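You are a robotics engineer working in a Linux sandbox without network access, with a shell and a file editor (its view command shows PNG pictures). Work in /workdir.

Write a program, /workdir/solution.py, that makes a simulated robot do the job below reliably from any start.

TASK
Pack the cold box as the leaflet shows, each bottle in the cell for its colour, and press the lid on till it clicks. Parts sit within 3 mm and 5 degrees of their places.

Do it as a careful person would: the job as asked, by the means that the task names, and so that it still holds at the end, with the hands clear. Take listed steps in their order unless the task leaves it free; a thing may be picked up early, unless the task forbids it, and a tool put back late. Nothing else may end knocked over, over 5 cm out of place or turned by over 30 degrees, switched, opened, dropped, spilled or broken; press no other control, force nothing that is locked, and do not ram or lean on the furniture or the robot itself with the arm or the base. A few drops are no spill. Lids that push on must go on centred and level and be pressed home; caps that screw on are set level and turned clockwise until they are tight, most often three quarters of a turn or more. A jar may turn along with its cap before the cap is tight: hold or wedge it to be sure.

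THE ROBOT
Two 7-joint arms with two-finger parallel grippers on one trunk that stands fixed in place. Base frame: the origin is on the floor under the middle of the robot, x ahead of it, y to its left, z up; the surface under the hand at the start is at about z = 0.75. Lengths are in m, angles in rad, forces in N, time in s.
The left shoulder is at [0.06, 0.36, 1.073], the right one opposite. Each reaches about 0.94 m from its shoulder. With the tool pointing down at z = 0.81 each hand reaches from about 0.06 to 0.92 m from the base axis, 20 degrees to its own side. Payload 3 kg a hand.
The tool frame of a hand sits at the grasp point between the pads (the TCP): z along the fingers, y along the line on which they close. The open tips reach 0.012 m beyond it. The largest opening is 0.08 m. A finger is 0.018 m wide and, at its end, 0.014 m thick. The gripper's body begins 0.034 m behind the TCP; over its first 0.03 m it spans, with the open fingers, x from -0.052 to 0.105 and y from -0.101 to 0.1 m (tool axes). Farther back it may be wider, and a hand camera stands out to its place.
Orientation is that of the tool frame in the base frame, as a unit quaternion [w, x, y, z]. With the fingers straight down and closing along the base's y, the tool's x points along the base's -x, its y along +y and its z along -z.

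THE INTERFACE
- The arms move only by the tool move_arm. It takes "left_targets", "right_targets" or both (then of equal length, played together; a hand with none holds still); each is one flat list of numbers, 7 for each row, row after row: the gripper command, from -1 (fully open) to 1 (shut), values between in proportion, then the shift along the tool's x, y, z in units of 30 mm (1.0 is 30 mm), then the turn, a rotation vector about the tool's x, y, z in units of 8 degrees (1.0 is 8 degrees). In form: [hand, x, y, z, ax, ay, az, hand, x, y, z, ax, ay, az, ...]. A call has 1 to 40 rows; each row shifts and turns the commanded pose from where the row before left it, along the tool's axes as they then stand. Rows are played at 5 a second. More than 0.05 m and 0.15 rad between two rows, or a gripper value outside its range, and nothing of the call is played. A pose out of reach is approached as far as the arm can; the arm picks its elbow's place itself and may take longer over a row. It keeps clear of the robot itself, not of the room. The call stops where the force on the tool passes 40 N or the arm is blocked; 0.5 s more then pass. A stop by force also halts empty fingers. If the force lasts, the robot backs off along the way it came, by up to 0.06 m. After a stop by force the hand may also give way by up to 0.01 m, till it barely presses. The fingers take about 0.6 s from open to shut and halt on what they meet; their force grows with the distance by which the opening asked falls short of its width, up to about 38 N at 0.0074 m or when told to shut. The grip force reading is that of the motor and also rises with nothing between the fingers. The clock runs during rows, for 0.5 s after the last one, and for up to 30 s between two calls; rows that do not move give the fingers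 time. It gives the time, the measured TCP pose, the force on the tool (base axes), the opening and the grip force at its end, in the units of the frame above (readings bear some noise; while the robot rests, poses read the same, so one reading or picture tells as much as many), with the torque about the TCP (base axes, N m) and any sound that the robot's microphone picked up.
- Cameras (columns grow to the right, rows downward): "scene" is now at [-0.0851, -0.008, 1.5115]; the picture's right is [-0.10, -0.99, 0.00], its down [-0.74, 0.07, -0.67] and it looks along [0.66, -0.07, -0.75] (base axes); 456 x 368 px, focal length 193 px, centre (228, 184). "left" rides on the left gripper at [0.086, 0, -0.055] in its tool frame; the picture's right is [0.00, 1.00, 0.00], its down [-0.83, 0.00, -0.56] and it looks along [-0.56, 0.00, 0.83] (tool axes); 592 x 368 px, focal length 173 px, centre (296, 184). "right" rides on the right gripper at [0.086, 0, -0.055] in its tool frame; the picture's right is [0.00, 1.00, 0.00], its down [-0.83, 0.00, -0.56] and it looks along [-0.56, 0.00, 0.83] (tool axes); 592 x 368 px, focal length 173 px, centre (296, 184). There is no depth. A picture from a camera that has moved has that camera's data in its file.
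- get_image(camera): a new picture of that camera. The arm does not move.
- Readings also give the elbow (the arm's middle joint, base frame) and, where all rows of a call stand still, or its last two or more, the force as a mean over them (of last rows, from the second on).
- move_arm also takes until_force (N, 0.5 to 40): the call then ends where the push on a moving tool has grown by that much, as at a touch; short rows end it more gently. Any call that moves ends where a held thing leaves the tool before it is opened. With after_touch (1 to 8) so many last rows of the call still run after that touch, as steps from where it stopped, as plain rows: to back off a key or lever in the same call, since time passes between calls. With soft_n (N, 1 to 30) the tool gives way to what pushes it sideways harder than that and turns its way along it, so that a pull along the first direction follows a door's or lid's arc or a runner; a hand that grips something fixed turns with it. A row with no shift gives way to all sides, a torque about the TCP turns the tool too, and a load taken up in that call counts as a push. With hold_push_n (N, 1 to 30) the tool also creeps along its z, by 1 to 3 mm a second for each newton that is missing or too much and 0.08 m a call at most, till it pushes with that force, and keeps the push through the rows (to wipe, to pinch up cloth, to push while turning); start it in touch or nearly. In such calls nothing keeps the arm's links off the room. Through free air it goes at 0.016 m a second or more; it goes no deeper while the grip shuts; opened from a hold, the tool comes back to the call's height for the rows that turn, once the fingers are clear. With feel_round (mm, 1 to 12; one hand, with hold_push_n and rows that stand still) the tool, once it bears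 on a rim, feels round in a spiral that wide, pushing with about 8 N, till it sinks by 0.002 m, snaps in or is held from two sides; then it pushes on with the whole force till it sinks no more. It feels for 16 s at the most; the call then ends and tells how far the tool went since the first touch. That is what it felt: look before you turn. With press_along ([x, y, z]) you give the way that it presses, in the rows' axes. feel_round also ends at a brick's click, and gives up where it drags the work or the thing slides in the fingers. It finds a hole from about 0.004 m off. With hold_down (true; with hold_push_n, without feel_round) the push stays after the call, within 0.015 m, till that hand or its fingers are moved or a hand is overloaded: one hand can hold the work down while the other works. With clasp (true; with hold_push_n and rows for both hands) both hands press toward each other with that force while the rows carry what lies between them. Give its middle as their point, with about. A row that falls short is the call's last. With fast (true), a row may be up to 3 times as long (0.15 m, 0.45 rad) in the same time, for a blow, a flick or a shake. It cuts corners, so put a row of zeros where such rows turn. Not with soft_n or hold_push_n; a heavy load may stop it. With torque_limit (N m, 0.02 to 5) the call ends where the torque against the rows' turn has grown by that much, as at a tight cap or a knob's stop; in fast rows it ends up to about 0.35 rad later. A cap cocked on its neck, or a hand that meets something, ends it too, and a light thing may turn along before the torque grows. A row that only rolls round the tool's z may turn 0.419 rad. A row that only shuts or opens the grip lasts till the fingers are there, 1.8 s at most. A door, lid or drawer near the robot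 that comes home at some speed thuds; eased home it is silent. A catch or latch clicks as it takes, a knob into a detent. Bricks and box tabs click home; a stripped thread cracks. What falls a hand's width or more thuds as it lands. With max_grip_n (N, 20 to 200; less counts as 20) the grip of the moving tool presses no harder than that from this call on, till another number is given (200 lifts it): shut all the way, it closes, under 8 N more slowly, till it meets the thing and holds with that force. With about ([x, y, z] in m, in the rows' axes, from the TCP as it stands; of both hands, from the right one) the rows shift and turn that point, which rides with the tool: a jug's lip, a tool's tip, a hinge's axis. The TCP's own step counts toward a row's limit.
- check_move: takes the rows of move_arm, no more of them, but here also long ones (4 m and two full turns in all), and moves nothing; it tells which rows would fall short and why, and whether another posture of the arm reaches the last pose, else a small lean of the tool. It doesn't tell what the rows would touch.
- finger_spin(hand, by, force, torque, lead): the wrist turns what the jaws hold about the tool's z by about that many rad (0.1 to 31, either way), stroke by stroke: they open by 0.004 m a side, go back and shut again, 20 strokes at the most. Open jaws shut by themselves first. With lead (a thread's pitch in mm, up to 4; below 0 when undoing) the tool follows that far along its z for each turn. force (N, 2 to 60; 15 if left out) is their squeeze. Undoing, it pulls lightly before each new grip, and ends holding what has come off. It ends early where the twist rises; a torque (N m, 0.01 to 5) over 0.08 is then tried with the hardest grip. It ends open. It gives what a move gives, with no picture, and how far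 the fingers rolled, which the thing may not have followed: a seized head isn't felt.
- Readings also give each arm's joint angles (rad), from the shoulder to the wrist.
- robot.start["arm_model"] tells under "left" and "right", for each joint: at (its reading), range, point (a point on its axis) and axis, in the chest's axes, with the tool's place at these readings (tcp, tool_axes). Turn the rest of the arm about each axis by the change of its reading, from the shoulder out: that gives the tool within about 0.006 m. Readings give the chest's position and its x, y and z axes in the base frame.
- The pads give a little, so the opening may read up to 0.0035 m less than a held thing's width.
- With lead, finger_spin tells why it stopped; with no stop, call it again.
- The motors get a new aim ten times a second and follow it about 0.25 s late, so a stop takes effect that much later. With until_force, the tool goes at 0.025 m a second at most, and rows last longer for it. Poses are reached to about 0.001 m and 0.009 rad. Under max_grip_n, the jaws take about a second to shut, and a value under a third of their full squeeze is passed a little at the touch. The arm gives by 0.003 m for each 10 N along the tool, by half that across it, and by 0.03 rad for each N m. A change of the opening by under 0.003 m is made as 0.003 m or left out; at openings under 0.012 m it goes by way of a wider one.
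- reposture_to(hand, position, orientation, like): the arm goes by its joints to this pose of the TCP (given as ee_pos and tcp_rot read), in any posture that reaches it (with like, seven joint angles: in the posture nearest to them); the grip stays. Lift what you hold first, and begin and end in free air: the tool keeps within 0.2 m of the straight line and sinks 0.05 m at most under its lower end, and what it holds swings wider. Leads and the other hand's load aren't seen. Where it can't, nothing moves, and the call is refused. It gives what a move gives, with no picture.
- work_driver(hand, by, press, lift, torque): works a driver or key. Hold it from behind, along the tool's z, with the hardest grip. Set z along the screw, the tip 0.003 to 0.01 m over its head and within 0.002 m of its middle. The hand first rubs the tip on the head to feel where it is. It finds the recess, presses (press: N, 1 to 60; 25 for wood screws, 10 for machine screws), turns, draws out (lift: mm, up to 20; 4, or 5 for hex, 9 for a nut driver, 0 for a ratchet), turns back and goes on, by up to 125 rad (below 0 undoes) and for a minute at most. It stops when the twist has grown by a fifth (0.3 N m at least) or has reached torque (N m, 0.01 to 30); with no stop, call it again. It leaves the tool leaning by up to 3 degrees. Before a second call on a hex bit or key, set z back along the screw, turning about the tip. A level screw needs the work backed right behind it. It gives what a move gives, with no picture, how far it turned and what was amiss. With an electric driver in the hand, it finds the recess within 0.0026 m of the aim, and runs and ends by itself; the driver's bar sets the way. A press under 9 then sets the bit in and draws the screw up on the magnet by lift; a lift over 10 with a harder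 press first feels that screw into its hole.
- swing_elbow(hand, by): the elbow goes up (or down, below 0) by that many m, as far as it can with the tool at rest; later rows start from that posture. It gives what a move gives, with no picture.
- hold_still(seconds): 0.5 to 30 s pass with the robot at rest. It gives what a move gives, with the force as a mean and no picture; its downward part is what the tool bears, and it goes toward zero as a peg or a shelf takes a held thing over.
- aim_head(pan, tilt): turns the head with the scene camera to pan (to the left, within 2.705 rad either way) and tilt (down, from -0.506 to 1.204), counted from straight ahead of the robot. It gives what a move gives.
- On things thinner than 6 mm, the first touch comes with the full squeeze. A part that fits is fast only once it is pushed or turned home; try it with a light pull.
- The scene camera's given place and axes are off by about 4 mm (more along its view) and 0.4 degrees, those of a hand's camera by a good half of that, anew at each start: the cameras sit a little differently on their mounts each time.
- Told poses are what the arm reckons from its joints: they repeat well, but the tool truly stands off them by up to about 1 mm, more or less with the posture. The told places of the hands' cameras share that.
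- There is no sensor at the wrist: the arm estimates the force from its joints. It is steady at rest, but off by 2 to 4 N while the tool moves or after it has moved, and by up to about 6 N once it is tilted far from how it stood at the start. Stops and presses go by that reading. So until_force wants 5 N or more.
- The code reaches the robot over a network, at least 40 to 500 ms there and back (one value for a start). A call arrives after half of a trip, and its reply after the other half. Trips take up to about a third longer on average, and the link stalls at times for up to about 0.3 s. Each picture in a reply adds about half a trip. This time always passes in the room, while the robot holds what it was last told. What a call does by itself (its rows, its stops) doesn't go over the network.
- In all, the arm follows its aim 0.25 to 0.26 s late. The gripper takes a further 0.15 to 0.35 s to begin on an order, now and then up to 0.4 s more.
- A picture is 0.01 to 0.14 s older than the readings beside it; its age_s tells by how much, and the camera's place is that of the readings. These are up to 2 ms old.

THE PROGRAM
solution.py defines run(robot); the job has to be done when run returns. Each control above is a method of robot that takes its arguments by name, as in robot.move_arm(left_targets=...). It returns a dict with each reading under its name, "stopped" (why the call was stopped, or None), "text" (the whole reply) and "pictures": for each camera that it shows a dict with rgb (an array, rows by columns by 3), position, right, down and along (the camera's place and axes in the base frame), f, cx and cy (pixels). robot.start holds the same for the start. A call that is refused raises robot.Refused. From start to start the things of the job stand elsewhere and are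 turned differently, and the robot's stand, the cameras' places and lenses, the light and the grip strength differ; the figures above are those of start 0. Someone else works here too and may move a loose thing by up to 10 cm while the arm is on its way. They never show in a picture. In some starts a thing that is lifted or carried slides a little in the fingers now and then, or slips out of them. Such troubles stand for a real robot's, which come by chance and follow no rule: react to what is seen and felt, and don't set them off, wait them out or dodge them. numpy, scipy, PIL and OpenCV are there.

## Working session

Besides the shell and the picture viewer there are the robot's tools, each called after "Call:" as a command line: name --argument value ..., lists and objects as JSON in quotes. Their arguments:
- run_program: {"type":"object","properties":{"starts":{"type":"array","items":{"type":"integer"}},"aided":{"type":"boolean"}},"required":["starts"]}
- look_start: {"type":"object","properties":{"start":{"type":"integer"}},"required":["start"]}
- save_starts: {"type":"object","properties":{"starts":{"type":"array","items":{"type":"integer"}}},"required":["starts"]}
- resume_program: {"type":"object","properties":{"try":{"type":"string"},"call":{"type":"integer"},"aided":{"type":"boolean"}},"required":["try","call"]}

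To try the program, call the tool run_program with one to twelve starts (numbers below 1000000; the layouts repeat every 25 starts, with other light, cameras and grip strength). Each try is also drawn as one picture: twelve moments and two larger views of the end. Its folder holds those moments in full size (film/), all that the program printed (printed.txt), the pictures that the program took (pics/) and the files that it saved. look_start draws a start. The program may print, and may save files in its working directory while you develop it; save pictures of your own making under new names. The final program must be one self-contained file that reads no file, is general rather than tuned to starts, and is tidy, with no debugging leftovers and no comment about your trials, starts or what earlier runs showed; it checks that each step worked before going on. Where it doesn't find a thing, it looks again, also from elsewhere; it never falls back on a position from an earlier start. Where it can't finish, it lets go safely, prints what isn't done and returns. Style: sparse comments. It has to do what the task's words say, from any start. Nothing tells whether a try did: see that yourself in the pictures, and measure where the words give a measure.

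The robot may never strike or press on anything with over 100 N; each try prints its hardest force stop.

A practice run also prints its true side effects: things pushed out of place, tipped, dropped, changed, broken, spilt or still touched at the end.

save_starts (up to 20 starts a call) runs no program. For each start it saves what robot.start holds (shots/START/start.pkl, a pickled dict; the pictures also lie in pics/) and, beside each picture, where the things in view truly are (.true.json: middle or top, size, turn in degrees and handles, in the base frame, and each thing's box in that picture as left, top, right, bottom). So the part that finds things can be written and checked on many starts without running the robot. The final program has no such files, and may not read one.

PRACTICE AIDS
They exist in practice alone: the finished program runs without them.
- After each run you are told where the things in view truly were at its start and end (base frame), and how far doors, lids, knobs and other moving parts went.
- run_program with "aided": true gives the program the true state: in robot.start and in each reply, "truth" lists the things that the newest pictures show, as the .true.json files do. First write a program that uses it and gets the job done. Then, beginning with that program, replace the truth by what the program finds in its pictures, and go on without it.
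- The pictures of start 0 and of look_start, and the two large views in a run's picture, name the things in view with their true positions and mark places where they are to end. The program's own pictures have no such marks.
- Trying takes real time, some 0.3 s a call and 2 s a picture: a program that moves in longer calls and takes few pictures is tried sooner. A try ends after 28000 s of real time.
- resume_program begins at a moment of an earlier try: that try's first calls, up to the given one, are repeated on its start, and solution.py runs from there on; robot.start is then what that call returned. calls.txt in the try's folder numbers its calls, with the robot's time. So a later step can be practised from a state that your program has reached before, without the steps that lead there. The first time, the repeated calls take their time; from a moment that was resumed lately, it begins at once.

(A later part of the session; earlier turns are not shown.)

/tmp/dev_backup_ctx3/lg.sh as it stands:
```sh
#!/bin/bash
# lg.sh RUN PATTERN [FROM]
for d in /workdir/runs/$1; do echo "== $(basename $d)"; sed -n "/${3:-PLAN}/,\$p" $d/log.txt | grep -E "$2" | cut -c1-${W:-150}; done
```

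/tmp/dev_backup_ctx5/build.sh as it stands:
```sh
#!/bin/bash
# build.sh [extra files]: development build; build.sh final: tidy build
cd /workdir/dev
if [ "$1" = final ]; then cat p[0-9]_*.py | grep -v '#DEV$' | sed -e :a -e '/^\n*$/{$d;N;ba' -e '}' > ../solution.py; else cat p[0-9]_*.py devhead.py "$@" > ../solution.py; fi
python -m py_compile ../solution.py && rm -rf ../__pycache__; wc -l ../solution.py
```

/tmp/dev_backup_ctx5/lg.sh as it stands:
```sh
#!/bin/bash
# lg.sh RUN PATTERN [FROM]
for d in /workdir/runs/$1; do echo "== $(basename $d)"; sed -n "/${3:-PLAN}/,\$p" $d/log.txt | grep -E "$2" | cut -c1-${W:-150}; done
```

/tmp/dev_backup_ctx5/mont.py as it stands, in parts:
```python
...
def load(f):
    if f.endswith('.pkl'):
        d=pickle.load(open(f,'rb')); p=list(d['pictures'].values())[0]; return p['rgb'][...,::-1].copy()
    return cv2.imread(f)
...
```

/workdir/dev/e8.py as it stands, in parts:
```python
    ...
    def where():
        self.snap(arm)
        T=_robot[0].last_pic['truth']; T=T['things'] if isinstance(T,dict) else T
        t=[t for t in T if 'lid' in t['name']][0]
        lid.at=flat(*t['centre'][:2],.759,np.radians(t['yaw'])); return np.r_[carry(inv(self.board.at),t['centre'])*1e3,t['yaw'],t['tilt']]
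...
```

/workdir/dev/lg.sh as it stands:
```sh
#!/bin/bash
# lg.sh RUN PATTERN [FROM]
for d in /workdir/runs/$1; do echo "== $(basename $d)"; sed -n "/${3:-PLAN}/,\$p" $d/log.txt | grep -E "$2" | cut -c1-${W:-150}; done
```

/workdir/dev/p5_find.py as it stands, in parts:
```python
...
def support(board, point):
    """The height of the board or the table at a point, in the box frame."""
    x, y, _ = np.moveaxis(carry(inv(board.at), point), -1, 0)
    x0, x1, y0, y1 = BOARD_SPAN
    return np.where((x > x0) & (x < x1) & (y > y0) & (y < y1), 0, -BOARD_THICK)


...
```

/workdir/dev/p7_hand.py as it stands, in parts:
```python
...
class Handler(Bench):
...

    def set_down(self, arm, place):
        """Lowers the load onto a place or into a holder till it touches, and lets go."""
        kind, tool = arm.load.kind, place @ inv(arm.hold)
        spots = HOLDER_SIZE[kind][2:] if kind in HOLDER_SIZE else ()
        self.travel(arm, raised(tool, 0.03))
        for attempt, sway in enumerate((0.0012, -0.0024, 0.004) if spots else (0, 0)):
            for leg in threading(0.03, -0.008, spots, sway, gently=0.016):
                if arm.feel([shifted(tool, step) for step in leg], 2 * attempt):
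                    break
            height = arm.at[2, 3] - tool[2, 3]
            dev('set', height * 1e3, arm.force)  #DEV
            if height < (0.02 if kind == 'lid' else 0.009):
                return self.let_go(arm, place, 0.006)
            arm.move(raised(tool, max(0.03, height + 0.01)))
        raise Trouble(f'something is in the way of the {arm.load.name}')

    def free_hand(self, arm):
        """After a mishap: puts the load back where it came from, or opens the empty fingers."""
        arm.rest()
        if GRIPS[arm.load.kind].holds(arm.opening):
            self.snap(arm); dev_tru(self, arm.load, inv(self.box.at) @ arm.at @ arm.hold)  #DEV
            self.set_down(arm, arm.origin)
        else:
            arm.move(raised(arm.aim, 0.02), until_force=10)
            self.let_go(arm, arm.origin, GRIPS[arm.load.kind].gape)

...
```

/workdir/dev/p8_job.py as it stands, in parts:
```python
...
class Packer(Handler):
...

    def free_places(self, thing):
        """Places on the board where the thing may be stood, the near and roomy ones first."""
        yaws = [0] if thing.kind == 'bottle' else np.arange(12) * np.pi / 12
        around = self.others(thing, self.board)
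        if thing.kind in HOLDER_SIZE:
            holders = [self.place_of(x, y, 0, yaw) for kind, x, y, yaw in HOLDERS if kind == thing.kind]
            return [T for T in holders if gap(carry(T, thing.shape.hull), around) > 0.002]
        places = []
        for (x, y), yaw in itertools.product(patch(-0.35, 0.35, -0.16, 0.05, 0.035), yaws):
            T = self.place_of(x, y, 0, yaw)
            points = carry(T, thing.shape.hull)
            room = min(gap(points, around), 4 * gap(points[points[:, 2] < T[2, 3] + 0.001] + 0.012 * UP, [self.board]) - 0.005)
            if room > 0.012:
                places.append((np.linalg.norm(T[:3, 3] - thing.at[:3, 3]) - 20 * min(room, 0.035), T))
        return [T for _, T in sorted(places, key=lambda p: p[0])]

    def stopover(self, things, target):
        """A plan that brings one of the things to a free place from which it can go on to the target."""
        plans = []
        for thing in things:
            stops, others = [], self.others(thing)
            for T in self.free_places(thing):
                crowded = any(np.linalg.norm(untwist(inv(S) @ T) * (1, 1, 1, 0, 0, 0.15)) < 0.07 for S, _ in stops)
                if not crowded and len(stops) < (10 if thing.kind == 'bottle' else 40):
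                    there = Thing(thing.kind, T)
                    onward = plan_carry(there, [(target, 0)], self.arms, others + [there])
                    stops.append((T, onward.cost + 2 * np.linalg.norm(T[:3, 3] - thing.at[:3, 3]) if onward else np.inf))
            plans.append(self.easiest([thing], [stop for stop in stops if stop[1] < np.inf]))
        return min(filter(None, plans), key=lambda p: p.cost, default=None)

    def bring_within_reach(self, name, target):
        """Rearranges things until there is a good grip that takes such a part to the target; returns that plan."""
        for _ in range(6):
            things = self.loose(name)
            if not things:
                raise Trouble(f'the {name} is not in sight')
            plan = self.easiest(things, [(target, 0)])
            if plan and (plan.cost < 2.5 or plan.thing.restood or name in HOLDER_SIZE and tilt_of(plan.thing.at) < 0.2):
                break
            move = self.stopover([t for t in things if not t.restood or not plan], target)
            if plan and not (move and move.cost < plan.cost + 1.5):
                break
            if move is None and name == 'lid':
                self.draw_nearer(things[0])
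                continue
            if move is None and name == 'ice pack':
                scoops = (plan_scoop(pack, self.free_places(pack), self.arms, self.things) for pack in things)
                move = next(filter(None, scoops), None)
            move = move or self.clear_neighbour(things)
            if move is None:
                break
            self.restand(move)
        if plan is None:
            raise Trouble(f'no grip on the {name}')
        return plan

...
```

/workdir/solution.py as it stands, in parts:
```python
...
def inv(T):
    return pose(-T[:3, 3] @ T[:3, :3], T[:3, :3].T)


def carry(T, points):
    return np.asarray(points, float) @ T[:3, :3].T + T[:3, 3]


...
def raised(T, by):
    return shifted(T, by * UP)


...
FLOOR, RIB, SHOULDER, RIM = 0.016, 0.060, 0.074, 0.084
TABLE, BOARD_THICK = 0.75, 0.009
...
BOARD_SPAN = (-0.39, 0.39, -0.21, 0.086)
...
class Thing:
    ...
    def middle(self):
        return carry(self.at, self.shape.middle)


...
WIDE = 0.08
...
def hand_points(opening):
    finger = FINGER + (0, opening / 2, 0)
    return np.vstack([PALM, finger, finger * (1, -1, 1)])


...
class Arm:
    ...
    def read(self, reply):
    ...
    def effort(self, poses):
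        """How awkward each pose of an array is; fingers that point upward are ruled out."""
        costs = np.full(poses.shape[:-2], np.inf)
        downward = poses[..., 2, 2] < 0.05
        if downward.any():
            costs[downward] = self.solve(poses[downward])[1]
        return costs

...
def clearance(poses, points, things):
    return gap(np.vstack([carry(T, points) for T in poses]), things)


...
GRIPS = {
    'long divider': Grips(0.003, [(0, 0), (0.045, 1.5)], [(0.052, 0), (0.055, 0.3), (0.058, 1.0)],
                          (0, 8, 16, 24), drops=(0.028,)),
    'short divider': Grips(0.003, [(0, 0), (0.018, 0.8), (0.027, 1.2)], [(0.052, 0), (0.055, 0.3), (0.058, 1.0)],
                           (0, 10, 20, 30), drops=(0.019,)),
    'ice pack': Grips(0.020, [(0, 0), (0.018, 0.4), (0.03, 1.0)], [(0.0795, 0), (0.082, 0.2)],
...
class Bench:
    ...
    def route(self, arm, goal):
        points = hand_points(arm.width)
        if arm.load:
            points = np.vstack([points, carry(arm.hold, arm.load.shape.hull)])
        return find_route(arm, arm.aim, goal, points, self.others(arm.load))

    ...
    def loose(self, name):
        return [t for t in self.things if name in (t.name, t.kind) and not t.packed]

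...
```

```bash
cd /workdir/dev; cat lab.py; cat mv.py; W=190 ./lg.sh '036_start57' 'PLAN|STAGE|STOP|TROUBLE|bottle |fallen|DONE|FAILED' | tail -50
```

```text
"""dev: load the parts into one namespace"""
import glob,pickle,json,sys,time
for f in sorted(glob.glob('/workdir/dev/p[0-9]_*.py')): exec(compile(open(f).read(),f,'exec'))
from meas import tile
def truth(i):
    t={}
    for c in ['scene','right','left']:
        for x in json.load(open(f'/workdir/shots/{i%25}/pics/000_{c}.true.json'))['things']: t[(x['name'],tuple(x['centre']))]=x
    return list(t.values())
def true_box(i):
    T=truth(i); b=[x for x in T if x['name']=='cold box']
    if b: return flat(*b[0]['centre'][:2],.759,np.radians(b[0]['yaw']))
    b=[x for x in T if x['name']=='long divider'][0]; return flat(*b['centre'][:2],.759,np.radians(b['yaw']))@pose((.03,.124,0))
def overlay(view,things,others=(),s=3,crop=True):
    im=cv2.resize(np.clip(view.rgb[...,::-1],0,255).astype(np.uint8),None,fx=s,fy=s,interpolation=cv2.INTER_CUBIC); allp=[]
    for t in things:
        _,px,_=visible_edges(view,view.eye,t.shape,t.at,[o for o in others if o is not t and o.kind!='backdrop']); allp.append(px)
        for a in px: cv2.circle(im,(int(a[0]*s),int(a[1]*s)),1,(0,0,255) if t.colour not in('pink','orange') else (255,255,0),-1)
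    allp=np.vstack(allp) if allp else []
    if crop and len(allp):
        lo=np.maximum((allp.min(0)-12)*s,0).astype(int); hi=((allp.max(0)+12)*s).astype(int); im=im[lo[1]:hi[1],lo[0]:hi[0]]
    return im[::-1,::-1] if view.opening is not None else im

class FakeRobot:
    def __init__(s,i): s.start=pickle.load(open(f'/workdir/shots/{i}/start.pkl','rb'))
def true_things(i,T=None,B=None):
    B=true_box(i) if B is None else B; out=[Thing('box',B),Thing('board',B),Thing('backdrop',B)]
    for x in (T or truth(i)):
        n=x['name']; c=np.array(x['centre']); y=np.radians(x.get('yaw',0)); t=np.radians(x.get('tilt',0))
        if 'bottle' in n:
            R=np.eye(3)
            if t>.1:
                d=yaw_of(B)+np.pi/2
                R=turn([0,0,d])@turn([0,t,0])
            out.append(Thing('bottle',pose(c-R[:,2]*.046,R),n.split()[0]))
        elif 'lid' in n: out.append(Thing('lid',flat(c[0],c[1],c[2]-.036,y)))
        elif 'leaflet' in n: out.append(Thing('leaflet',flat(c[0],c[1],.75,yaw_of(B))))
    for n,x,y,yaw in HOLDERS: out.append(Thing(n,B@flat(x,y,0,yaw)))
    return out

np.set_printoptions(suppress=True,linewidth=200)
def dev(*a):
    if VERB: print('   ',*[('%.3g'%v if isinstance(v,(float,np.floating)) else v.round(1) if isinstance(v,np.ndarray) else v) for v in a])
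VERB=True
def load_run(run,ks=None,calibrated=False):
    d=glob.glob('/workdir/runs/'+run)[0]; cams={n:Camera(n) for n in('left','right','scene')}; V=[]
    for f in ([d+'/v%03d.pkl'%k for k in ks] if ks is not None else sorted(glob.glob(d+'/v*.pkl'))):
        p=pickle.load(open(f,'rb')); v=View(p['picture'],cams[p['name']],p['opening']); v.truth=p['truth']; V.append(v)
        v.things=[]
        for k,at,c,pk in p['things']: t=Thing(k,at,c); t.packed=pk; v.things.append(t)
        if calibrated: v.camera.mount=p['mount']; v.camera.gains=p['gains']; v.camera.known=True
    return V
def bench(run,k,cls=None):
    v=load_run(run,[k],True)[0]; b=(cls or Packer)(FakeRobot(int(run.split('start')[1])%25)); b.things=v.things
    for t in b.things:
        if t.kind in('box','board','backdrop','leaflet'): setattr(b,t.kind,t)
    a=[a for a in b.arms if a.side==v.camera.name][0]; a.aim=a.at=v.tool; a.width=v.opening
    return b,a,v
def dev_plan(tag,p,b):
    print(tag,p.thing.name,p.arm.side,(p.style[:3,3]*1e3).round(),'lean %.0f cost %.1f'%(np.degrees(np.arctan2(p.style[0,2],-p.style[2,2])),p.cost),(carry(inv(b.board.at),p.target[:3,3])*1e3).round())
import sys,pickle,cv2,numpy as np,glob
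run,s,cols=sys.argv[1],float(sys.argv[2]),int(sys.argv[3])
d=glob.glob('/workdir/runs/'+run)[0]
fs=[d+'/v%03d.pkl'%int(k) for k in sys.argv[4:]] or sorted(glob.glob(d+'/v*.pkl'))
ims=[]
for f in fs:
    i=np.ascontiguousarray(pickle.load(open(f,'rb'))['picture']['rgb'][::-1,::-1,::-1]); i=cv2.resize(i,None,fx=s,fy=s,interpolation=cv2.INTER_CUBIC if s>1 else cv2.INTER_AREA)
    cv2.putText(i,f[-7:-4],(3,14),0,.5,(0,0,255),1); ims.append(i)
while len(ims)%cols: ims.append(ims[0]*0)
cv2.imwrite('/workdir/v/a.png',np.vstack([np.hstack(ims[i:i+cols]) for i in range(0,len(ims),cols)]))
628.2 #280 v80 TROUBLE the right hand did not get through (out of reach)
637.9 #283 v81 TROUBLE the right hand did not get through (out of reach)
667.8 #303 v89 bottle green 0.851 0.738 [337.9 64.7 45.2] 0.551
667.8 #303 v89 bottle yellow 0.792 0.641 [481.7 88.1 35.5] 0.165
667.8 #303 v89 bottle pink 0.74 0.754 [256.6 135.0 28.0] 65
667.8 #303 v89 bottle green 0.715 0.718 [184.2 -56.9 45.4] 0.76
667.8 #303 v89 bottle yellow 0.608 0.406 [-18.0 33.2 45.6] 0.176
667.8 #303 v89 PLAN yellow bottle right [0.0 0.0 86.5] lean 0 skew 150 drop 0 cost 0.26 from [481.8 88.2 -10.5] tilt 0.165 to [-0.4 25.1 15.2]
675.9 #305 v90 refit yellow bottle [77.2] 108 [0.7 -0.5 -0.4 -6.6 -1.4 0.0] 43.9 43.8 1
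689.3 #310 v90 TROUBLE the right hand did not get through (out of reach)
696.7 #313 v91 TROUBLE the right hand did not get through (out of reach)
734.4 #335 v99 bottle green 0.854 0.722 [337.9 64.7 45.1] 0.456
734.4 #335 v99 bottle yellow 0.79 0.649 [482.0 86.8 35.3] 0.137
734.4 #335 v99 bottle pink 0.74 0.804 [256.6 135.2 27.6] 64.5
734.4 #335 v99 bottle green 0.715 0.706 [184.2 -56.9 45.3] 0.686
734.4 #335 v99 bottle yellow 0.584 0.403 [-18.2 32.9 46.2] 0.21
734.4 #335 v99 PLAN yellow bottle right [0.0 0.0 86.5] lean 0 skew 90 drop 0 cost 0.272 from [481.9 86.7 -10.7] tilt 0.137 to [-0.4 25.1 15.2]
741.2 #337 v100 refit yellow bottle [73.3] 107 [0.2 -0.8 -0.1 -3.6 0.4 -0.0] 44.3 47.1 1
755.6 #342 v100 TROUBLE the right hand did not get through (out of reach)
762.8 #345 v101 TROUBLE the right hand did not get through (out of reach)
792.8 #365 v109 bottle green 0.85 0.726 [338.0 64.7 45.2] 0.368
792.8 #365 v109 bottle yellow 0.794 0.632 [481.4 85.5 35.4] 0.182
792.8 #365 v109 bottle pink 0.736 0.781 [256.7 134.9 28.1] 64.9
792.8 #365 v109 bottle green 0.71 0.701 [184.4 -56.9 45.6] 0.654
792.8 #365 v109 bottle yellow 0.583 0.387 [-18.6 33.3 45.4] 0.0408
792.8 #365 v109 fallen yellow bottle 0.539 148 [-29.9 31.9 51.4] [0.6 -0.5 0.7]
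805.3 #371 v112 bottle green 0.848 0.722 [338.0 64.6 45.3] 0.391
805.3 #371 v112 bottle yellow 0.814 0.623 [481.4 85.5 35.5] 0.264
805.3 #371 v112 bottle pink 0.755 0.792 [256.8 134.8 28.3] 64.7
805.3 #371 v112 bottle green 0.743 0.709 [184.4 -56.8 45.6] 0.713
805.3 #371 v112 bottle yellow 0.601 0.451 [-18.5 33.2 45.2] 0.265
805.3 #371 v112 PLAN yellow bottle right [0.0 0.0 86.5] lean 0 skew 180 drop 0 cost 0.272 from [481.5 85.3 -10.5] tilt 0.264 to [-0.4 25.1 15.2]
814.9 #373 v113 refit yellow bottle [76.6] 110 [0.9 0.6 -0.0 1.3 -8.3 -0.0] 44.8 45.1 0.942
828.4 #378 v113 TROUBLE the right hand did not get through (out of reach)
835.6 #381 v114 TROUBLE the right hand did not get through (out of reach)
868.1 #401 v122 bottle green 0.852 0.728 [337.9 64.7 45.2] 0.375
868.1 #401 v122 bottle yellow 0.789 0.648 [482.5 85.1 35.1] 0.122
868.1 #401 v122 bottle pink 0.74 0.785 [256.6 135.2 27.7] 64.1
868.1 #401 v122 bottle green 0.708 0.723 [184.3 -56.8 45.5] 0.799
868.1 #401 v122 bottle yellow 0.603 0.387 [-18.6 32.9 45.4] 0.314
868.1 #401 v122 fallen yellow bottle 0.45 162 [-28.4 32.2 55.1] [0.6 -0.5 0.6]
880.5 #407 v125 bottle green 0.85 0.702 [338.0 64.6 44.8] 0.626
880.5 #407 v125 bottle yellow 0.811 0.64 [482.6 85.1 35.3] 0.173
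880.5 #407 v125 bottle pink 0.76 0.795 [256.8 134.9 28.0] 64.6
880.5 #407 v125 bottle green 0.738 0.719 [184.3 -56.8 45.5] 0.779
880.5 #407 v125 bottle yellow 0.613 0.457 [-18.8 32.8 45.9] 0.2
880.5 #407 v125 PLAN yellow bottle right [0.0 0.0 86.5] lean 0 skew 60 drop 0 cost 0.302 from [482.7 85.1 -10.7] tilt 0.173 to [-0.4 25.1 15.2]
890.3 #409 v126 refit yellow bottle [67.0] 108 [-0.8 -0.7 -0.0 -2.9 3.8 -0.0] 37.4 37.3 1
904.4 #414 v126 TROUBLE the right hand did not get through (out of reach)
904.4 #414 v126 FAILED the right hand did not get through (out of reach)
```

```bash
cd /workdir/dev; python - <<'E'
import re
def sub(f,a,b):
    s=open(f).read(); assert s.count(a)==1,(f,a,s.count(a)); open(f,'w').write(s.replace(a,b))
sub('p5_find.py','''    """The height of the board or the table at a point, in the box frame."""
    x, y, _ = np.moveaxis(carry(inv(board.at), point), -1, 0)
    x0, x1, y0, y1 = BOARD_SPAN
    return np.where((x > x0) & (x < x1) & (y > y0) & (y < y1), 0, -BOARD_THICK)
''','''    """The height of the box's floor, the board or the table at a point, in the box frame."""
    x, y, _ = np.moveaxis(carry(inv(board.at), point), -1, 0)
    x0, x1, y0, y1 = BOARD_SPAN
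    in_box, on_board = (np.abs(x) < 0.118) & (np.abs(y) < 0.0505), (x > x0) & (x < x1) & (y > y0) & (y < y1)
    return np.select([in_box, on_board], [FLOOR, 0], -BOARD_THICK)
''')
s=open('p8_job.py').read()
i=s.index('    def free_places'); j=s.index('    def stopover')
fp=s[i:j]; open('p8_job.py','w').write(s[:i]+s[j:])
sub('p7_hand.py','''    def set_down(self, arm, place):''',fp+'''    def resting_place(self, arm):
        """Where the load can be put by: a bottle on a free place, anything else where it came from."""
        if arm.load.kind == 'bottle':
            others, points = self.others(arm.load), hand_points(WIDE)
            for spot in self.free_places(arm.load)[:20]:
                places = spot @ np.array(GRIPS['bottle'].spins)
                costs = arm.effort(places @ inv(arm.hold))
                for k in np.argsort(costs)[:np.isfinite(costs).sum()]:
                    tool = places[k] @ inv(arm.hold)
                    if clearance([tool], points, others) > 0.004 and self.route(arm, raised(tool, 0.03)):
                        return places[k]
        return arm.origin

    def set_down(self, arm, place):''')
sub('p7_hand.py','self.set_down(arm, arm.origin)','self.set_down(arm, self.resting_place(arm))')
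sub('p8_job.py','''            things = self.loose(name)
            if not things:
''','''            things = self.loose(name)
            things = [t for t in things if support(self.board, t.middle()) == FLOOR] or things
            if not things:
''')
E
./build.sh; cp ../solution.py /tmp/sol_dev.py
```

```text
2224 ../solution.py
```

Call:
run_program --starts '[75,76,79,80,82,83,84,85,88,89]' --aided false

```text
start 75: the program ran to its end; ended at 686 s after 330 calls; force stops 1, the hardest at 41 N; side effects: none; picture: runs/037_start75/film.png
truly, at the start (base frame, m): long divider middle [0.672, 0.148, 0.787], turned -135.0 degrees; short divider middle [0.679, 0.233, 0.787], turned -135.0 degrees; short divider middle [0.587, 0.142, 0.787], turned -135.0 degrees; ice pack middle [0.469, -0.023, 0.802], turned -135.0 degrees; ice pack middle [0.412, -0.08, 0.802], turned -135.0 degrees; pink yoghurt bottle middle [0.531, -0.285, 0.805], turned 46.0 degrees; yellow yoghurt bottle middle [0.392, -0.272, 0.771], turned -47.0 degrees; green yoghurt bottle middle [0.621, -0.109, 0.805], turned -3.0 degrees; yellow yoghurt bottle middle [0.62, -0.269, 0.796], turned -132.0 degrees; green yoghurt bottle middle [0.417, -0.336, 0.796], turned 30.0 degrees; pink yoghurt bottle middle [0.518, -0.129, 0.805], turned -135.0 degrees; temperature logger middle [0.54, 0.033, 0.803], turned -135.0 degrees; cold box lid middle [0.953, 0.33, 0.795], turned 4.0 degrees; cold box leaflet middle [0.659, -0.373, 0.883], turned -135.0 degrees; packing board middle [0.695, 0.083, 0.767], turned -135.0 degrees; cold box middle [0.739, 0.039, 0.801], turned -135.0 degrees
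truly, at the end (base frame, m): cold box lid middle [0.74, 0.039, 0.869], turned 45.0 degrees; cold box leaflet middle [0.659, -0.373, 0.883], turned -135.0 degrees
The box is packed and shut.

start 76: the program ran to its end; ended at 503 s after 272 calls; force stops 0; side effects: none; picture: runs/037_start76/film.png
truly, at the start (base frame, m): long divider middle [0.421, 0.48, 0.787], turned -90.0 degrees; short divider middle [0.365, 0.545, 0.787], turned -90.0 degrees; short divider middle [0.365, 0.415, 0.787], turned -90.0 degrees; ice pack middle [0.398, 0.215, 0.802], turned -90.0 degrees; ice pack middle [0.398, 0.135, 0.802], turned -90.0 degrees; pink yoghurt bottle middle [0.603, 0.009, 0.796], turned -171.0 degrees; yellow yoghurt bottle middle [0.569, 0.172, 0.805], turned 2.0 degrees; green yoghurt bottle middle [0.493, 0.198, 0.805], turned -84.0 degrees; yellow yoghurt bottle middle [0.586, 0.25, 0.805], turned -90.0 degrees; green yoghurt bottle middle [0.586, 0.1, 0.805], turned -90.0 degrees; pink yoghurt bottle middle [0.419, 0.062, 0.805], turned 99.0 degrees; temperature logger middle [0.408, 0.305, 0.803], turned -90.0 degrees; cold box lid middle [0.468, 0.782, 0.795], turned 94.0 degrees; cold box middle [0.545, 0.45, 0.801], turned -90.0 degrees; packing board middle [0.483, 0.45, 0.767], turned -90.0 degrees; cold box leaflet middle [0.78, 0.102, 0.883], turned -90.0 degrees
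truly, at the end (base frame, m): cold box lid middle [0.546, 0.449, 0.869], turned 90.0 degrees; cold box middle [0.546, 0.449, 0.801], turned -90.0 degrees; packing board middle [0.483, 0.45, 0.767], turned -90.0 degrees
The box is packed and shut.

start 79: the program ran to its end; ended at 625 s after 311 calls; force stops 0; side effects: none; picture: runs/037_start79/film.png
truly, at the start (base frame, m): long divider middle [0.371, 0.53, 0.787], turned -90.0 degrees; short divider middle [0.315, 0.595, 0.787], turned -90.0 degrees; short divider middle [0.315, 0.465, 0.787], turned -90.0 degrees; ice pack middle [0.348, 0.265, 0.802], turned -90.0 degrees; ice pack middle [0.348, 0.185, 0.802], turned -90.0 degrees; pink yoghurt bottle middle [0.569, 0.236, 0.805], turned 55.0 degrees; yellow yoghurt bottle middle [0.455, 0.043, 0.771], turned 178.0 degrees; green yoghurt bottle middle [0.397, 0.047, 0.771], turned 2.0 degrees; yellow yoghurt bottle middle [0.536, 0.3, 0.805], turned -90.0 degrees; green yoghurt bottle middle [0.544, 0.042, 0.771], turned -1.0 degrees; pink yoghurt bottle middle [0.289, 0.125, 0.805], turned 95.0 degrees; temperature logger middle [0.358, 0.355, 0.803], turned -90.0 degrees; cold box lid middle [0.447, 0.816, 0.795], turned 171.0 degrees; cold box leaflet middle [0.73, 0.152, 0.883], turned -90.0 degrees; cold box middle [0.495, 0.5, 0.801], turned -90.0 degrees; packing board middle [0.433, 0.5, 0.767], turned -90.0 degrees
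truly, at the end (base frame, m): cold box lid middle [0.496, 0.499, 0.869], turned -90.0 degrees; cold box middle [0.496, 0.499, 0.801], turned -90.0 degrees; packing board middle [0.433, 0.5, 0.767], turned -90.0 degrees; woven sack middle [0.792, 0.605, 1.122]
Trying again: the left hand did not get through (stopped in row 3 (left hand): the held thing left the tool; the commanded pose is now the measured one).
The box is packed and shut.

start 80: the program ran to its end; ended at 706 s after 312 calls; force stops 0; side effects: none; picture: runs/037_start80/film.png
truly, at the start (base frame, m): long divider middle [0.672, 0.218, 0.787], turned -135.0 degrees; short divider middle [0.679, 0.304, 0.787], turned -135.0 degrees; short divider middle [0.587, 0.212, 0.787], turned -135.0 degrees; ice pack middle [0.469, 0.047, 0.802], turned -135.0 degrees; ice pack middle [0.412, -0.009, 0.802], turned -135.0 degrees; pink yoghurt bottle middle [0.573, -0.114, 0.805], turned -135.0 degrees; yellow yoghurt bottle middle [0.449, -0.148, 0.805], turned -171.0 degrees; green yoghurt bottle middle [0.491, 0.151, 0.805], turned 46.0 degrees; yellow yoghurt bottle middle [0.668, -0.153, 0.796], turned -128.0 degrees; green yoghurt bottle middle [0.495, -0.243, 0.796], turned -128.0 degrees; pink yoghurt bottle middle [0.518, -0.059, 0.805], turned -135.0 degrees; temperature logger middle [0.54, 0.104, 0.803], turned -135.0 degrees; cold box lid middle [0.96, 0.338, 0.795], turned -123.0 degrees; cold box leaflet middle [0.659, -0.303, 0.883], turned -135.0 degrees; packing board middle [0.695, 0.153, 0.767], turned -135.0 degrees; cold box middle [0.739, 0.11, 0.801], turned -135.0 degrees
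truly, at the end (base frame, m): cold box lid middle [0.739, 0.109, 0.869], turned 45.0 degrees
The box is packed and shut.

start 82: the program ran to its end; ended at 549 s after 284 calls; force stops 0; side effects: none; picture: runs/037_start82/film.png
truly, at the start (base frame, m): long divider middle [0.672, 0.077, 0.787], turned -135.0 degrees; short divider middle [0.679, 0.163, 0.787], turned -135.0 degrees; short divider middle [0.587, 0.071, 0.787], turned -135.0 degrees; ice pack middle [0.469, -0.094, 0.802], turned -135.0 degrees; ice pack middle [0.412, -0.151, 0.802], turned -135.0 degrees; pink yoghurt bottle middle [0.612, -0.278, 0.805], turned 122.0 degrees; yellow yoghurt bottle middle [0.587, -0.014, 0.805], turned 33.0 degrees; green yoghurt bottle middle [0.568, -0.122, 0.805], turned -29.0 degrees; yellow yoghurt bottle middle [0.46, -0.436, 0.796], turned -153.0 degrees; green yoghurt bottle middle [0.546, -0.317, 0.805], turned -102.0 degrees; pink yoghurt bottle middle [0.482, -0.012, 0.805], turned 46.0 degrees; temperature logger middle [0.54, -0.037, 0.803], turned -135.0 degrees; cold box lid middle [0.931, 0.252, 0.795], turned -20.0 degrees; cold box leaflet middle [0.67, -0.46, 0.883], turned -136.0 degrees; cold box middle [0.739, -0.032, 0.801], turned -135.0 degrees; packing board middle [0.695, 0.012, 0.767], turned -135.0 degrees
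truly, at the end (base frame, m): cold box lid middle [0.739, -0.033, 0.869], turned 45.0 degrees; cold box leaflet middle [0.67, -0.46, 0.883], turned -136.0 degrees
The box is packed and shut.

start 83: the program ran to its end; ended at 774 s after 352 calls; force stops 0; side effects: none; picture: runs/037_start83/film.png
truly, at the start (base frame, m): long divider middle [0.672, 0.148, 0.787], turned -135.0 degrees; short divider middle [0.679, 0.233, 0.787], turned -135.0 degrees; short divider middle [0.587, 0.141, 0.787], turned -135.0 degrees; ice pack middle [0.469, -0.023, 0.802], turned -135.0 degrees; ice pack middle [0.412, -0.08, 0.802], turned -135.0 degrees; pink yoghurt bottle middle [0.524, -0.261, 0.805], turned 16.0 degrees; yellow yoghurt bottle middle [0.369, -0.252, 0.771], turned -46.0 degrees; green yoghurt bottle middle [0.495, -0.123, 0.805], turned 65.0 degrees; yellow yoghurt bottle middle [0.686, -0.197, 0.794], turned -31.0 degrees; green yoghurt bottle middle [0.46, -0.306, 0.796], turned -145.0 degrees; pink yoghurt bottle middle [0.552, -0.19, 0.805], turned 151.0 degrees; temperature logger middle [0.54, 0.033, 0.803], turned -135.0 degrees; cold box lid middle [0.904, 0.325, 0.795], turned 4.0 degrees; cold box leaflet middle [0.659, -0.374, 0.883], turned -135.0 degrees; packing board middle [0.695, 0.083, 0.767], turned -135.0 degrees; cold box middle [0.739, 0.039, 0.801], turned -135.0 degrees
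truly, at the end (base frame, m): long divider middle [0.738, 0.038, 0.803], turned -135.0 degrees; short divider middle [0.756, 0.055, 0.803], turned 135.0 degrees; short divider middle [0.72, 0.02, 0.803], turned 135.0 degrees; ice pack middle [0.814, 0.114, 0.818], turned -135.0 degrees; ice pack middle [0.663, -0.038, 0.818], turned -135.0 degrees; pink yoghurt bottle middle [0.524, -0.261, 0.805], turned 16.0 degrees; yellow yoghurt bottle middle [0.758, 0.019, 0.821], turned 177.0 degrees; green yoghurt bottle middle [0.722, -0.014, 0.821], turned 65.0 degrees; yellow yoghurt bottle middle [0.686, -0.197, 0.794], turned -31.0 degrees; green yoghurt bottle middle [0.46, -0.306, 0.796], turned -145.0 degrees; pink yoghurt bottle middle [0.792, 0.057, 0.821], turned 166.0 degrees; temperature logger middle [0.659, -0.004, 0.819], turned -135.0 degrees; cold box lid middle [0.904, 0.325, 0.795], turned 5.0 degrees; cold box leaflet middle [0.659, -0.374, 0.883], turned -135.0 degrees
Trying again: no grip on the yellow bottle.
Trying again: no grip on the yellow bottle.
Trying again: no grip on the yellow bottle.
Trying again: no grip on the yellow bottle.
Trying again: no grip on the yellow bottle.
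Trying again: no grip on the yellow bottle.
Trying again: no grip on the yellow bottle.
Trying again: no grip on the yellow bottle.
Trying again: no grip on the yellow bottle.
Stopped: no grip on the yellow bottle. Not done: yellow bottle, green bottle, pink bottle, lid.

start 84: the program ran to its end; ended at 603 s after 295 calls; force stops 0; side effects: none; picture: runs/037_start84/film.png
truly, at the start (base frame, m): long divider middle [0.672, 0.148, 0.787], turned -135.0 degrees; short divider middle [0.679, 0.233, 0.787], turned -135.0 degrees; short divider middle [0.587, 0.142, 0.787], turned -135.0 degrees; ice pack middle [0.469, -0.023, 0.802], turned -135.0 degrees; ice pack middle [0.412, -0.08, 0.802], turned -135.0 degrees; pink yoghurt bottle middle [0.573, -0.184, 0.805], turned -135.0 degrees; yellow yoghurt bottle middle [0.357, -0.24, 0.771], turned -46.0 degrees; green yoghurt bottle middle [0.359, -0.126, 0.805], turned 82.0 degrees; yellow yoghurt bottle middle [0.627, -0.131, 0.805], turned -135.0 degrees; green yoghurt bottle middle [0.481, -0.305, 0.796], turned -81.0 degrees; pink yoghurt bottle middle [0.535, -0.102, 0.805], turned -34.0 degrees; temperature logger middle [0.54, 0.033, 0.803], turned -135.0 degrees; cold box lid middle [0.892, 0.325, 0.795], turned -160.0 degrees; cold box leaflet middle [0.659, -0.373, 0.883], turned -135.0 degrees; packing board middle [0.695, 0.083, 0.767], turned -135.0 degrees; cold box middle [0.739, 0.039, 0.801], turned -135.0 degrees
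truly, at the end (base frame, m): cold box lid middle [0.739, 0.038, 0.869], turned -135.0 degrees; cold box leaflet middle [0.659, -0.373, 0.883], turned -135.0 degrees
The box is packed and shut.

start 85: the program ran to its end; ended at 846 s after 373 calls; force stops 0; side effects: none; picture: runs/037_start85/film.png
truly, at the start (base frame, m): long divider middle [0.521, 0.18, 0.787], turned -90.0 degrees; short divider middle [0.465, 0.245, 0.787], turned -90.0 degrees; short divider middle [0.465, 0.115, 0.787], turned -90.0 degrees; ice pack middle [0.498, -0.085, 0.802], turned -90.0 degrees; ice pack middle [0.498, -0.165, 0.802], turned -90.0 degrees; pink yoghurt bottle middle [0.686, -0.125, 0.805], turned -90.0 degrees; yellow yoghurt bottle middle [0.455, -0.319, 0.771], turned -179.0 degrees; green yoghurt bottle middle [0.608, -0.05, 0.805], turned -90.0 degrees; yellow yoghurt bottle middle [0.686, -0.05, 0.805], turned -90.0 degrees; green yoghurt bottle middle [0.701, -0.33, 0.796], turned 42.0 degrees; pink yoghurt bottle middle [0.661, -0.209, 0.805], turned -179.0 degrees; temperature logger middle [0.508, 0.005, 0.803], turned -90.0 degrees; cold box lid middle [0.639, 0.458, 0.795], turned 104.0 degrees; cold box middle [0.645, 0.15, 0.801], turned -90.0 degrees; packing board middle [0.583, 0.15, 0.767], turned -90.0 degrees; cold box leaflet middle [0.861, -0.201, 0.883], turned -89.0 degrees
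truly, at the end (base frame, m): cold box lid middle [0.646, 0.149, 0.869], turned 90.0 degrees
Trying again: the long divider stands 48 mm too high.
Trying again: the long divider stands 46 mm too high.
Trying again: the long divider stands 43 mm too high.
The box is packed and shut.

start 88: the program ran to its end; ended at 685 s after 317 calls; force stops 0; side effects: none; picture: runs/037_start88/film.png
truly, at the start (base frame, m): long divider middle [0.708, 0.042, 0.787], turned -135.0 degrees; short divider middle [0.714, 0.127, 0.787], turned -135.0 degrees; short divider middle [0.622, 0.035, 0.787], turned -135.0 degrees; ice pack middle [0.504, -0.129, 0.802], turned -135.0 degrees; ice pack middle [0.448, -0.186, 0.802], turned -135.0 degrees; pink yoghurt bottle middle [0.609, -0.291, 0.805], turned -135.0 degrees; yellow yoghurt bottle middle [0.472, -0.308, 0.805], turned 32.0 degrees; green yoghurt bottle middle [0.602, -0.147, 0.805], turned 59.0 degrees; yellow yoghurt bottle middle [0.694, -0.245, 0.805], turned -88.0 degrees; green yoghurt bottle middle [0.605, -0.435, 0.789], turned 19.0 degrees; pink yoghurt bottle middle [0.569, -0.223, 0.805], turned -158.0 degrees; temperature logger middle [0.575, -0.073, 0.803], turned -135.0 degrees; cold box lid middle [0.89, 0.25, 0.795], turned 44.0 degrees; packing board middle [0.73, -0.023, 0.767], turned -135.0 degrees; cold box middle [0.774, -0.067, 0.801], turned -135.0 degrees; cold box leaflet middle [0.709, -0.499, 0.883], turned -136.0 degrees
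truly, at the end (base frame, m): ice pack middle [0.7, -0.142, 0.818], turned -135.0 degrees; ice pack middle [0.849, 0.01, 0.818], turned 45.0 degrees; pink yoghurt bottle middle [0.831, -0.047, 0.821], turned 151.0 degrees; yellow yoghurt bottle middle [0.793, -0.012, 0.821], turned 62.0 degrees; green yoghurt bottle middle [0.76, -0.12, 0.821], turned 59.0 degrees; yellow yoghurt bottle middle [0.795, -0.084, 0.821], turned -88.0 degrees; green yoghurt bottle middle [0.757, -0.047, 0.821], turned 120.0 degrees; pink yoghurt bottle middle [0.721, -0.084, 0.821], turned -173.0 degrees; temperature logger middle [0.695, -0.108, 0.819], turned -120.0 degrees; cold box lid middle [0.775, -0.066, 0.869], turned 45.0 degrees; cold box leaflet middle [0.709, -0.499, 0.883], turned -136.0 degrees
The box is packed and shut.

start 89: the program ran to its end; ended at 510 s after 248 calls; force stops 0; side effects: none; picture: runs/037_start89/film.png
truly, at the start (base frame, m): long divider middle [0.708, 0.042, 0.787], turned -135.0 degrees; short divider middle [0.714, 0.127, 0.787], turned -135.0 degrees; short divider middle [0.622, 0.035, 0.787], turned -135.0 degrees; ice pack middle [0.504, -0.129, 0.802], turned -135.0 degrees; ice pack middle [0.448, -0.186, 0.802], turned -135.0 degrees; pink yoghurt bottle middle [0.609, -0.291, 0.805], turned -135.0 degrees; yellow yoghurt bottle middle [0.389, -0.338, 0.771], turned -45.0 degrees; green yoghurt bottle middle [0.614, -0.17, 0.805], turned -99.0 degrees; yellow yoghurt bottle middle [0.682, -0.228, 0.805], turned -132.0 degrees; green yoghurt bottle middle [0.54, -0.37, 0.805], turned 138.0 degrees; pink yoghurt bottle middle [0.509, -0.253, 0.805], turned 126.0 degrees; temperature logger middle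 [0.575, -0.073, 0.803], turned -135.0 degrees; cold box lid middle [0.948, 0.177, 0.795], turned -12.0 degrees; cold box leaflet middle [0.724, -0.51, 0.883], turned -137.0 degrees; packing board middle [0.73, -0.023, 0.767], turned -135.0 degrees
truly, at the end (base frame, m): long divider middle [0.774, -0.067, 0.803], turned -135.0 degrees; short divider middle [0.757, -0.084, 0.803], turned 136.0 degrees; short divider middle [0.791, -0.049, 0.803], turned 136.0 degrees; ice pack middle [0.849, 0.009, 0.818], turned 45.0 degrees; ice pack middle [0.7, -0.143, 0.818], turned -135.0 degrees; pink yoghurt bottle middle [0.831, -0.049, 0.821], turned 151.0 degrees; yellow yoghurt bottle middle [0.489, -0.555, 0.771], turned 101.0 degrees; green yoghurt bottle middle [0.759, -0.121, 0.821], turned -99.0 degrees; yellow yoghurt bottle middle [0.796, -0.086, 0.821], turned -133.0 degrees; green yoghurt bottle middle [0.54, -0.37, 0.805], turned 138.0 degrees; pink yoghurt bottle middle [0.51, -0.25, 0.805], turned 125.0 degrees; temperature logger middle [0.695, -0.11, 0.819], turned -120.0 degrees; cold box lid middle [0.948, 0.177, 0.795], turned -12.0 degrees; cold box leaflet middle [0.724, -0.51, 0.883], turned -137.0 degrees; cold box middle [0.775, -0.067, 0.801], turned -135.0 degrees; packing board middle [0.73, -0.023, 0.767], turned -135.0 degrees
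Trying again: the right hand did not get through (out of reach).
Trying again: the right hand did not get through (out of reach).
Trying again: the right hand did not get through (out of reach).
Trying again: the right hand did not get through (out of reach).
Trying again: the right hand did not get through (out of reach).
Trying again: the right hand did not get through (out of reach).
Trying again: the right hand did not get through (out of reach).
Trying again: the right hand did not get through (out of reach).
Trying again: the right hand did not get through (out of reach).
Stopped: the right hand did not get through (out of reach). Not done: yellow bottle, green bottle, pink bottle, lid.
```

```bash
cd /workdir/dev; W=220 ./lg.sh '037_start89' '.' 'PLAN yellow' | tail -n +1 | grep -v 'steady' | sed -n '1,70p'
```

```text
== 037_start89
391.4 #177 v48 PLAN yellow bottle right [0.0 0.0 86.5] lean 0 skew 150 drop 0 cost 0.0419 from [178.1 46.7 0.0] tilt 0.29 to [-0.4 25.3 16.0]
396.0 #179 v49 refit yellow bottle [84.6] 106 [1.4 -0.2 -0.1 -0.4 -7.1 0.0] 53.1 52.6 1
401.8 #182 v49 shut 29.2 33.2 [0.5 0.1 86.6]
407.9 #185 v50 gauge 0.432 101 [1.0 0.5 1.0 3.2 19.7 -0.1] 9.98 far 52.7 [0.5 0.5 -12.6 -2.3 18.5 -0.0] 28.4
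409.2 #187 v51 gauge 0.845 120 [0.4 0.1 -0.2 -2.2 6.5 -0.0] 59.6 far 59.6 [0.6 0.1 -0.4 -2.4 7.8 -0.0] 28.4
415.7 #189 v51 down [0.9 -0.2 1.2] [-0.7 -0.1 3.6] True
418.7 #192 v52 check yellow bottle 0.83 87 [0.9 -0.1 2.7 12.4 -13.7 0.0] [0.8 0.4 1.6 4.7 11.8 10.0] 1
418.7 #192 v52 PLAN green bottle right [0.0 0.0 86.5] lean 0 skew 150 drop 0 cost 0.000242 from [185.2 -40.3 0.3] tilt 0.25 to [50.5 26.7 16.4]
421.9 #194 v53 refit green bottle [82.8] 106 [0.6 -0.5 -0.2 -1.7 -5.9 -0.0] 45.1 45.3 1
427.7 #197 v53 shut 29 32.6 [0.5 0.4 87.7]
432.2 #200 v54 gauge 0.788 102 [0.2 0.7 1.9 6.3 15.4 0.0] 38.4 far 40.8 [-0.2 0.7 2.1 6.4 14.1 0.0] 29
433.6 #202 v55 gauge 0.739 102 [0.5 0.7 1.7 4.0 18.9 -0.0] 34.1 far 35.1 [0.2 0.7 1.9 4.6 17.6 -0.1] 29
439.9 #204 v55 down [-0.0 0.7 1.8] [2.0 -0.3 4.6] True
443.2 #207 v56 check green bottle 0.765 93 [-0.2 -0.4 1.7 -5.3 17.0 -0.0] [0.8 0.4 1.4 4.2 12.0 10.0] 1
443.2 #207 v56 STAGE yellow bottle right [0.0 0.0 86.5] lean 45 skew 0 drop 0 cost 4.26 from [417.6 -80.7 12.8] tilt 90.7 to [245.0 -90.0 0.0]
461.2 #209 v57 refit yellow bottle [80.1] 152 [0.6 0.8 -0.3 -11.6 31.1 0.0] 67.1 68.9 1
467.1 #212 v57 shut 29.2 32.8 [-0.2 -0.1 86.5]
474.3 #214 v57 REACH ['left_joint angles: [0.188, -0.689, -0.707, 2.557, -0.463, 1.182, 0.389]', 'right_joint angles: [-1.368, 0.621, 1.436, 2.271, 2.859, -0.574, -2.145]', 'right hand out of reach, approached as far as 
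474.3 #214 v57 KEY right hand out of reach, approached as far as the arm can row 21 (row 21: joint 5, 6 at its end (1 is at the shoulder); short by 0.004 m and 0.052 rad)
474.3 #214 v57 TROUBLE the right hand did not get through (out of reach)
477.4 #217 v58 REACH ['left_joint angles: [0.188, -0.689, -0.707, 2.557, -0.463, 1.182, 0.389]', 'right_joint angles: [-1.304, 0.634, 1.395, 2.222, 2.831, -0.574, -2.121]', 'right hand out of reach, approached as far as 
477.4 #217 v58 TROUBLE the right hand did not get through (out of reach)
480.7 #220 v59 REACH ['left_joint angles: [0.188, -0.688, -0.707, 2.557, -0.463, 1.182, 0.389]', 'right_joint angles: [-1.354, 0.609, 1.449, 2.238, 2.845, -0.572, -2.119]', 'right hand out of reach, approached as far as 
480.7 #220 v59 TROUBLE the right hand did not get through (out of reach)
483.3 #223 v60 REACH ['left_joint angles: [0.188, -0.689, -0.707, 2.557, -0.463, 1.182, 0.389]', 'right_joint angles: [-1.339, 0.609, 1.433, 2.227, 2.854, -0.572, -2.182]', 'right hand out of reach, approached as far as 
483.3 #223 v60 TROUBLE the right hand did not get through (out of reach)
486.1 #226 v61 REACH ['left_joint angles: [0.188, -0.689, -0.707, 2.557, -0.463, 1.182, 0.389]', 'right_joint angles: [-1.332, 0.613, 1.44, 2.227, 2.827, -0.572, -2.203]', 'right hand out of reach, approached as far as t
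486.1 #226 v61 TROUBLE the right hand did not get through (out of reach)
488.8 #229 v62 REACH ['left_joint angles: [0.188, -0.689, -0.707, 2.557, -0.463, 1.182, 0.389]', 'right_joint angles: [-1.363, 0.604, 1.471, 2.236, 2.833, -0.574, -2.204]', 'right hand out of reach, approached as far as 
488.8 #229 v62 TROUBLE the right hand did not get through (out of reach)
491.6 #232 v63 REACH ['left_joint angles: [0.188, -0.689, -0.707, 2.557, -0.463, 1.182, 0.389]', 'right_joint angles: [-1.285, 0.59, 1.401, 2.18, 2.855, -0.567, -2.224]', 'right hand out of reach, approached as far as th
491.6 #232 v63 TROUBLE the right hand did not get through (out of reach)
494.6 #235 v64 REACH ['left_joint angles: [0.188, -0.689, -0.707, 2.557, -0.463, 1.182, 0.389]', 'right_joint angles: [-1.213, 0.606, 1.358, 2.122, 2.826, -0.576, -2.199]', 'right hand out of reach, approached as far as 
494.6 #235 v64 TROUBLE the right hand did not get through (out of reach)
497.2 #238 v65 REACH ['left_joint angles: [0.188, -0.689, -0.707, 2.557, -0.463, 1.182, 0.389]', 'right_joint angles: [-1.208, 0.597, 1.34, 2.117, 2.861, -0.571, -2.281]', 'right hand out of reach, approached as far as t
497.2 #238 v65 TROUBLE the right hand did not get through (out of reach)
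500.0 #241 v66 REACH ['left_joint angles: [0.188, -0.689, -0.707, 2.557, -0.463, 1.182, 0.389]', 'right_joint angles: [-1.204, 0.588, 1.347, 2.122, 2.836, -0.567, -2.295]', 'right hand out of reach, approached as far as 
500.0 #241 v66 TROUBLE the right hand did not get through (out of reach)
500.0 #241 v66 FAILED the right hand did not get through (out of reach)
502.8 #244 v67 REACH ['left_joint angles: [0.188, -0.689, -0.707, 2.557, -0.463, 1.182, 0.389]', 'right_joint angles: [-1.189, 0.616, 1.328, 2.096, 2.857, -0.567, -2.484]', 'right hand out of reach, approached as far as 
508.8 #247 v67 REACH ['left_joint angles: [0.188, -0.689, -0.707, 2.557, -0.463, 1.182, 0.389]', 'right_joint angles: [-1.218, 0.599, 1.368, 2.101, 2.855, -0.572, -2.471]', 'right hand out of reach, approached as far as 
509.9 #248 v67 REACH ['left_joint angles: [0.188, -0.689, -0.707, 2.557, -0.463, 1.182, 0.389]', 'right_joint angles: [-1.257, 0.581, 1.407, 2.114, 2.862, -0.571, -2.47]', 'right hand out of reach, approached as far as t
```

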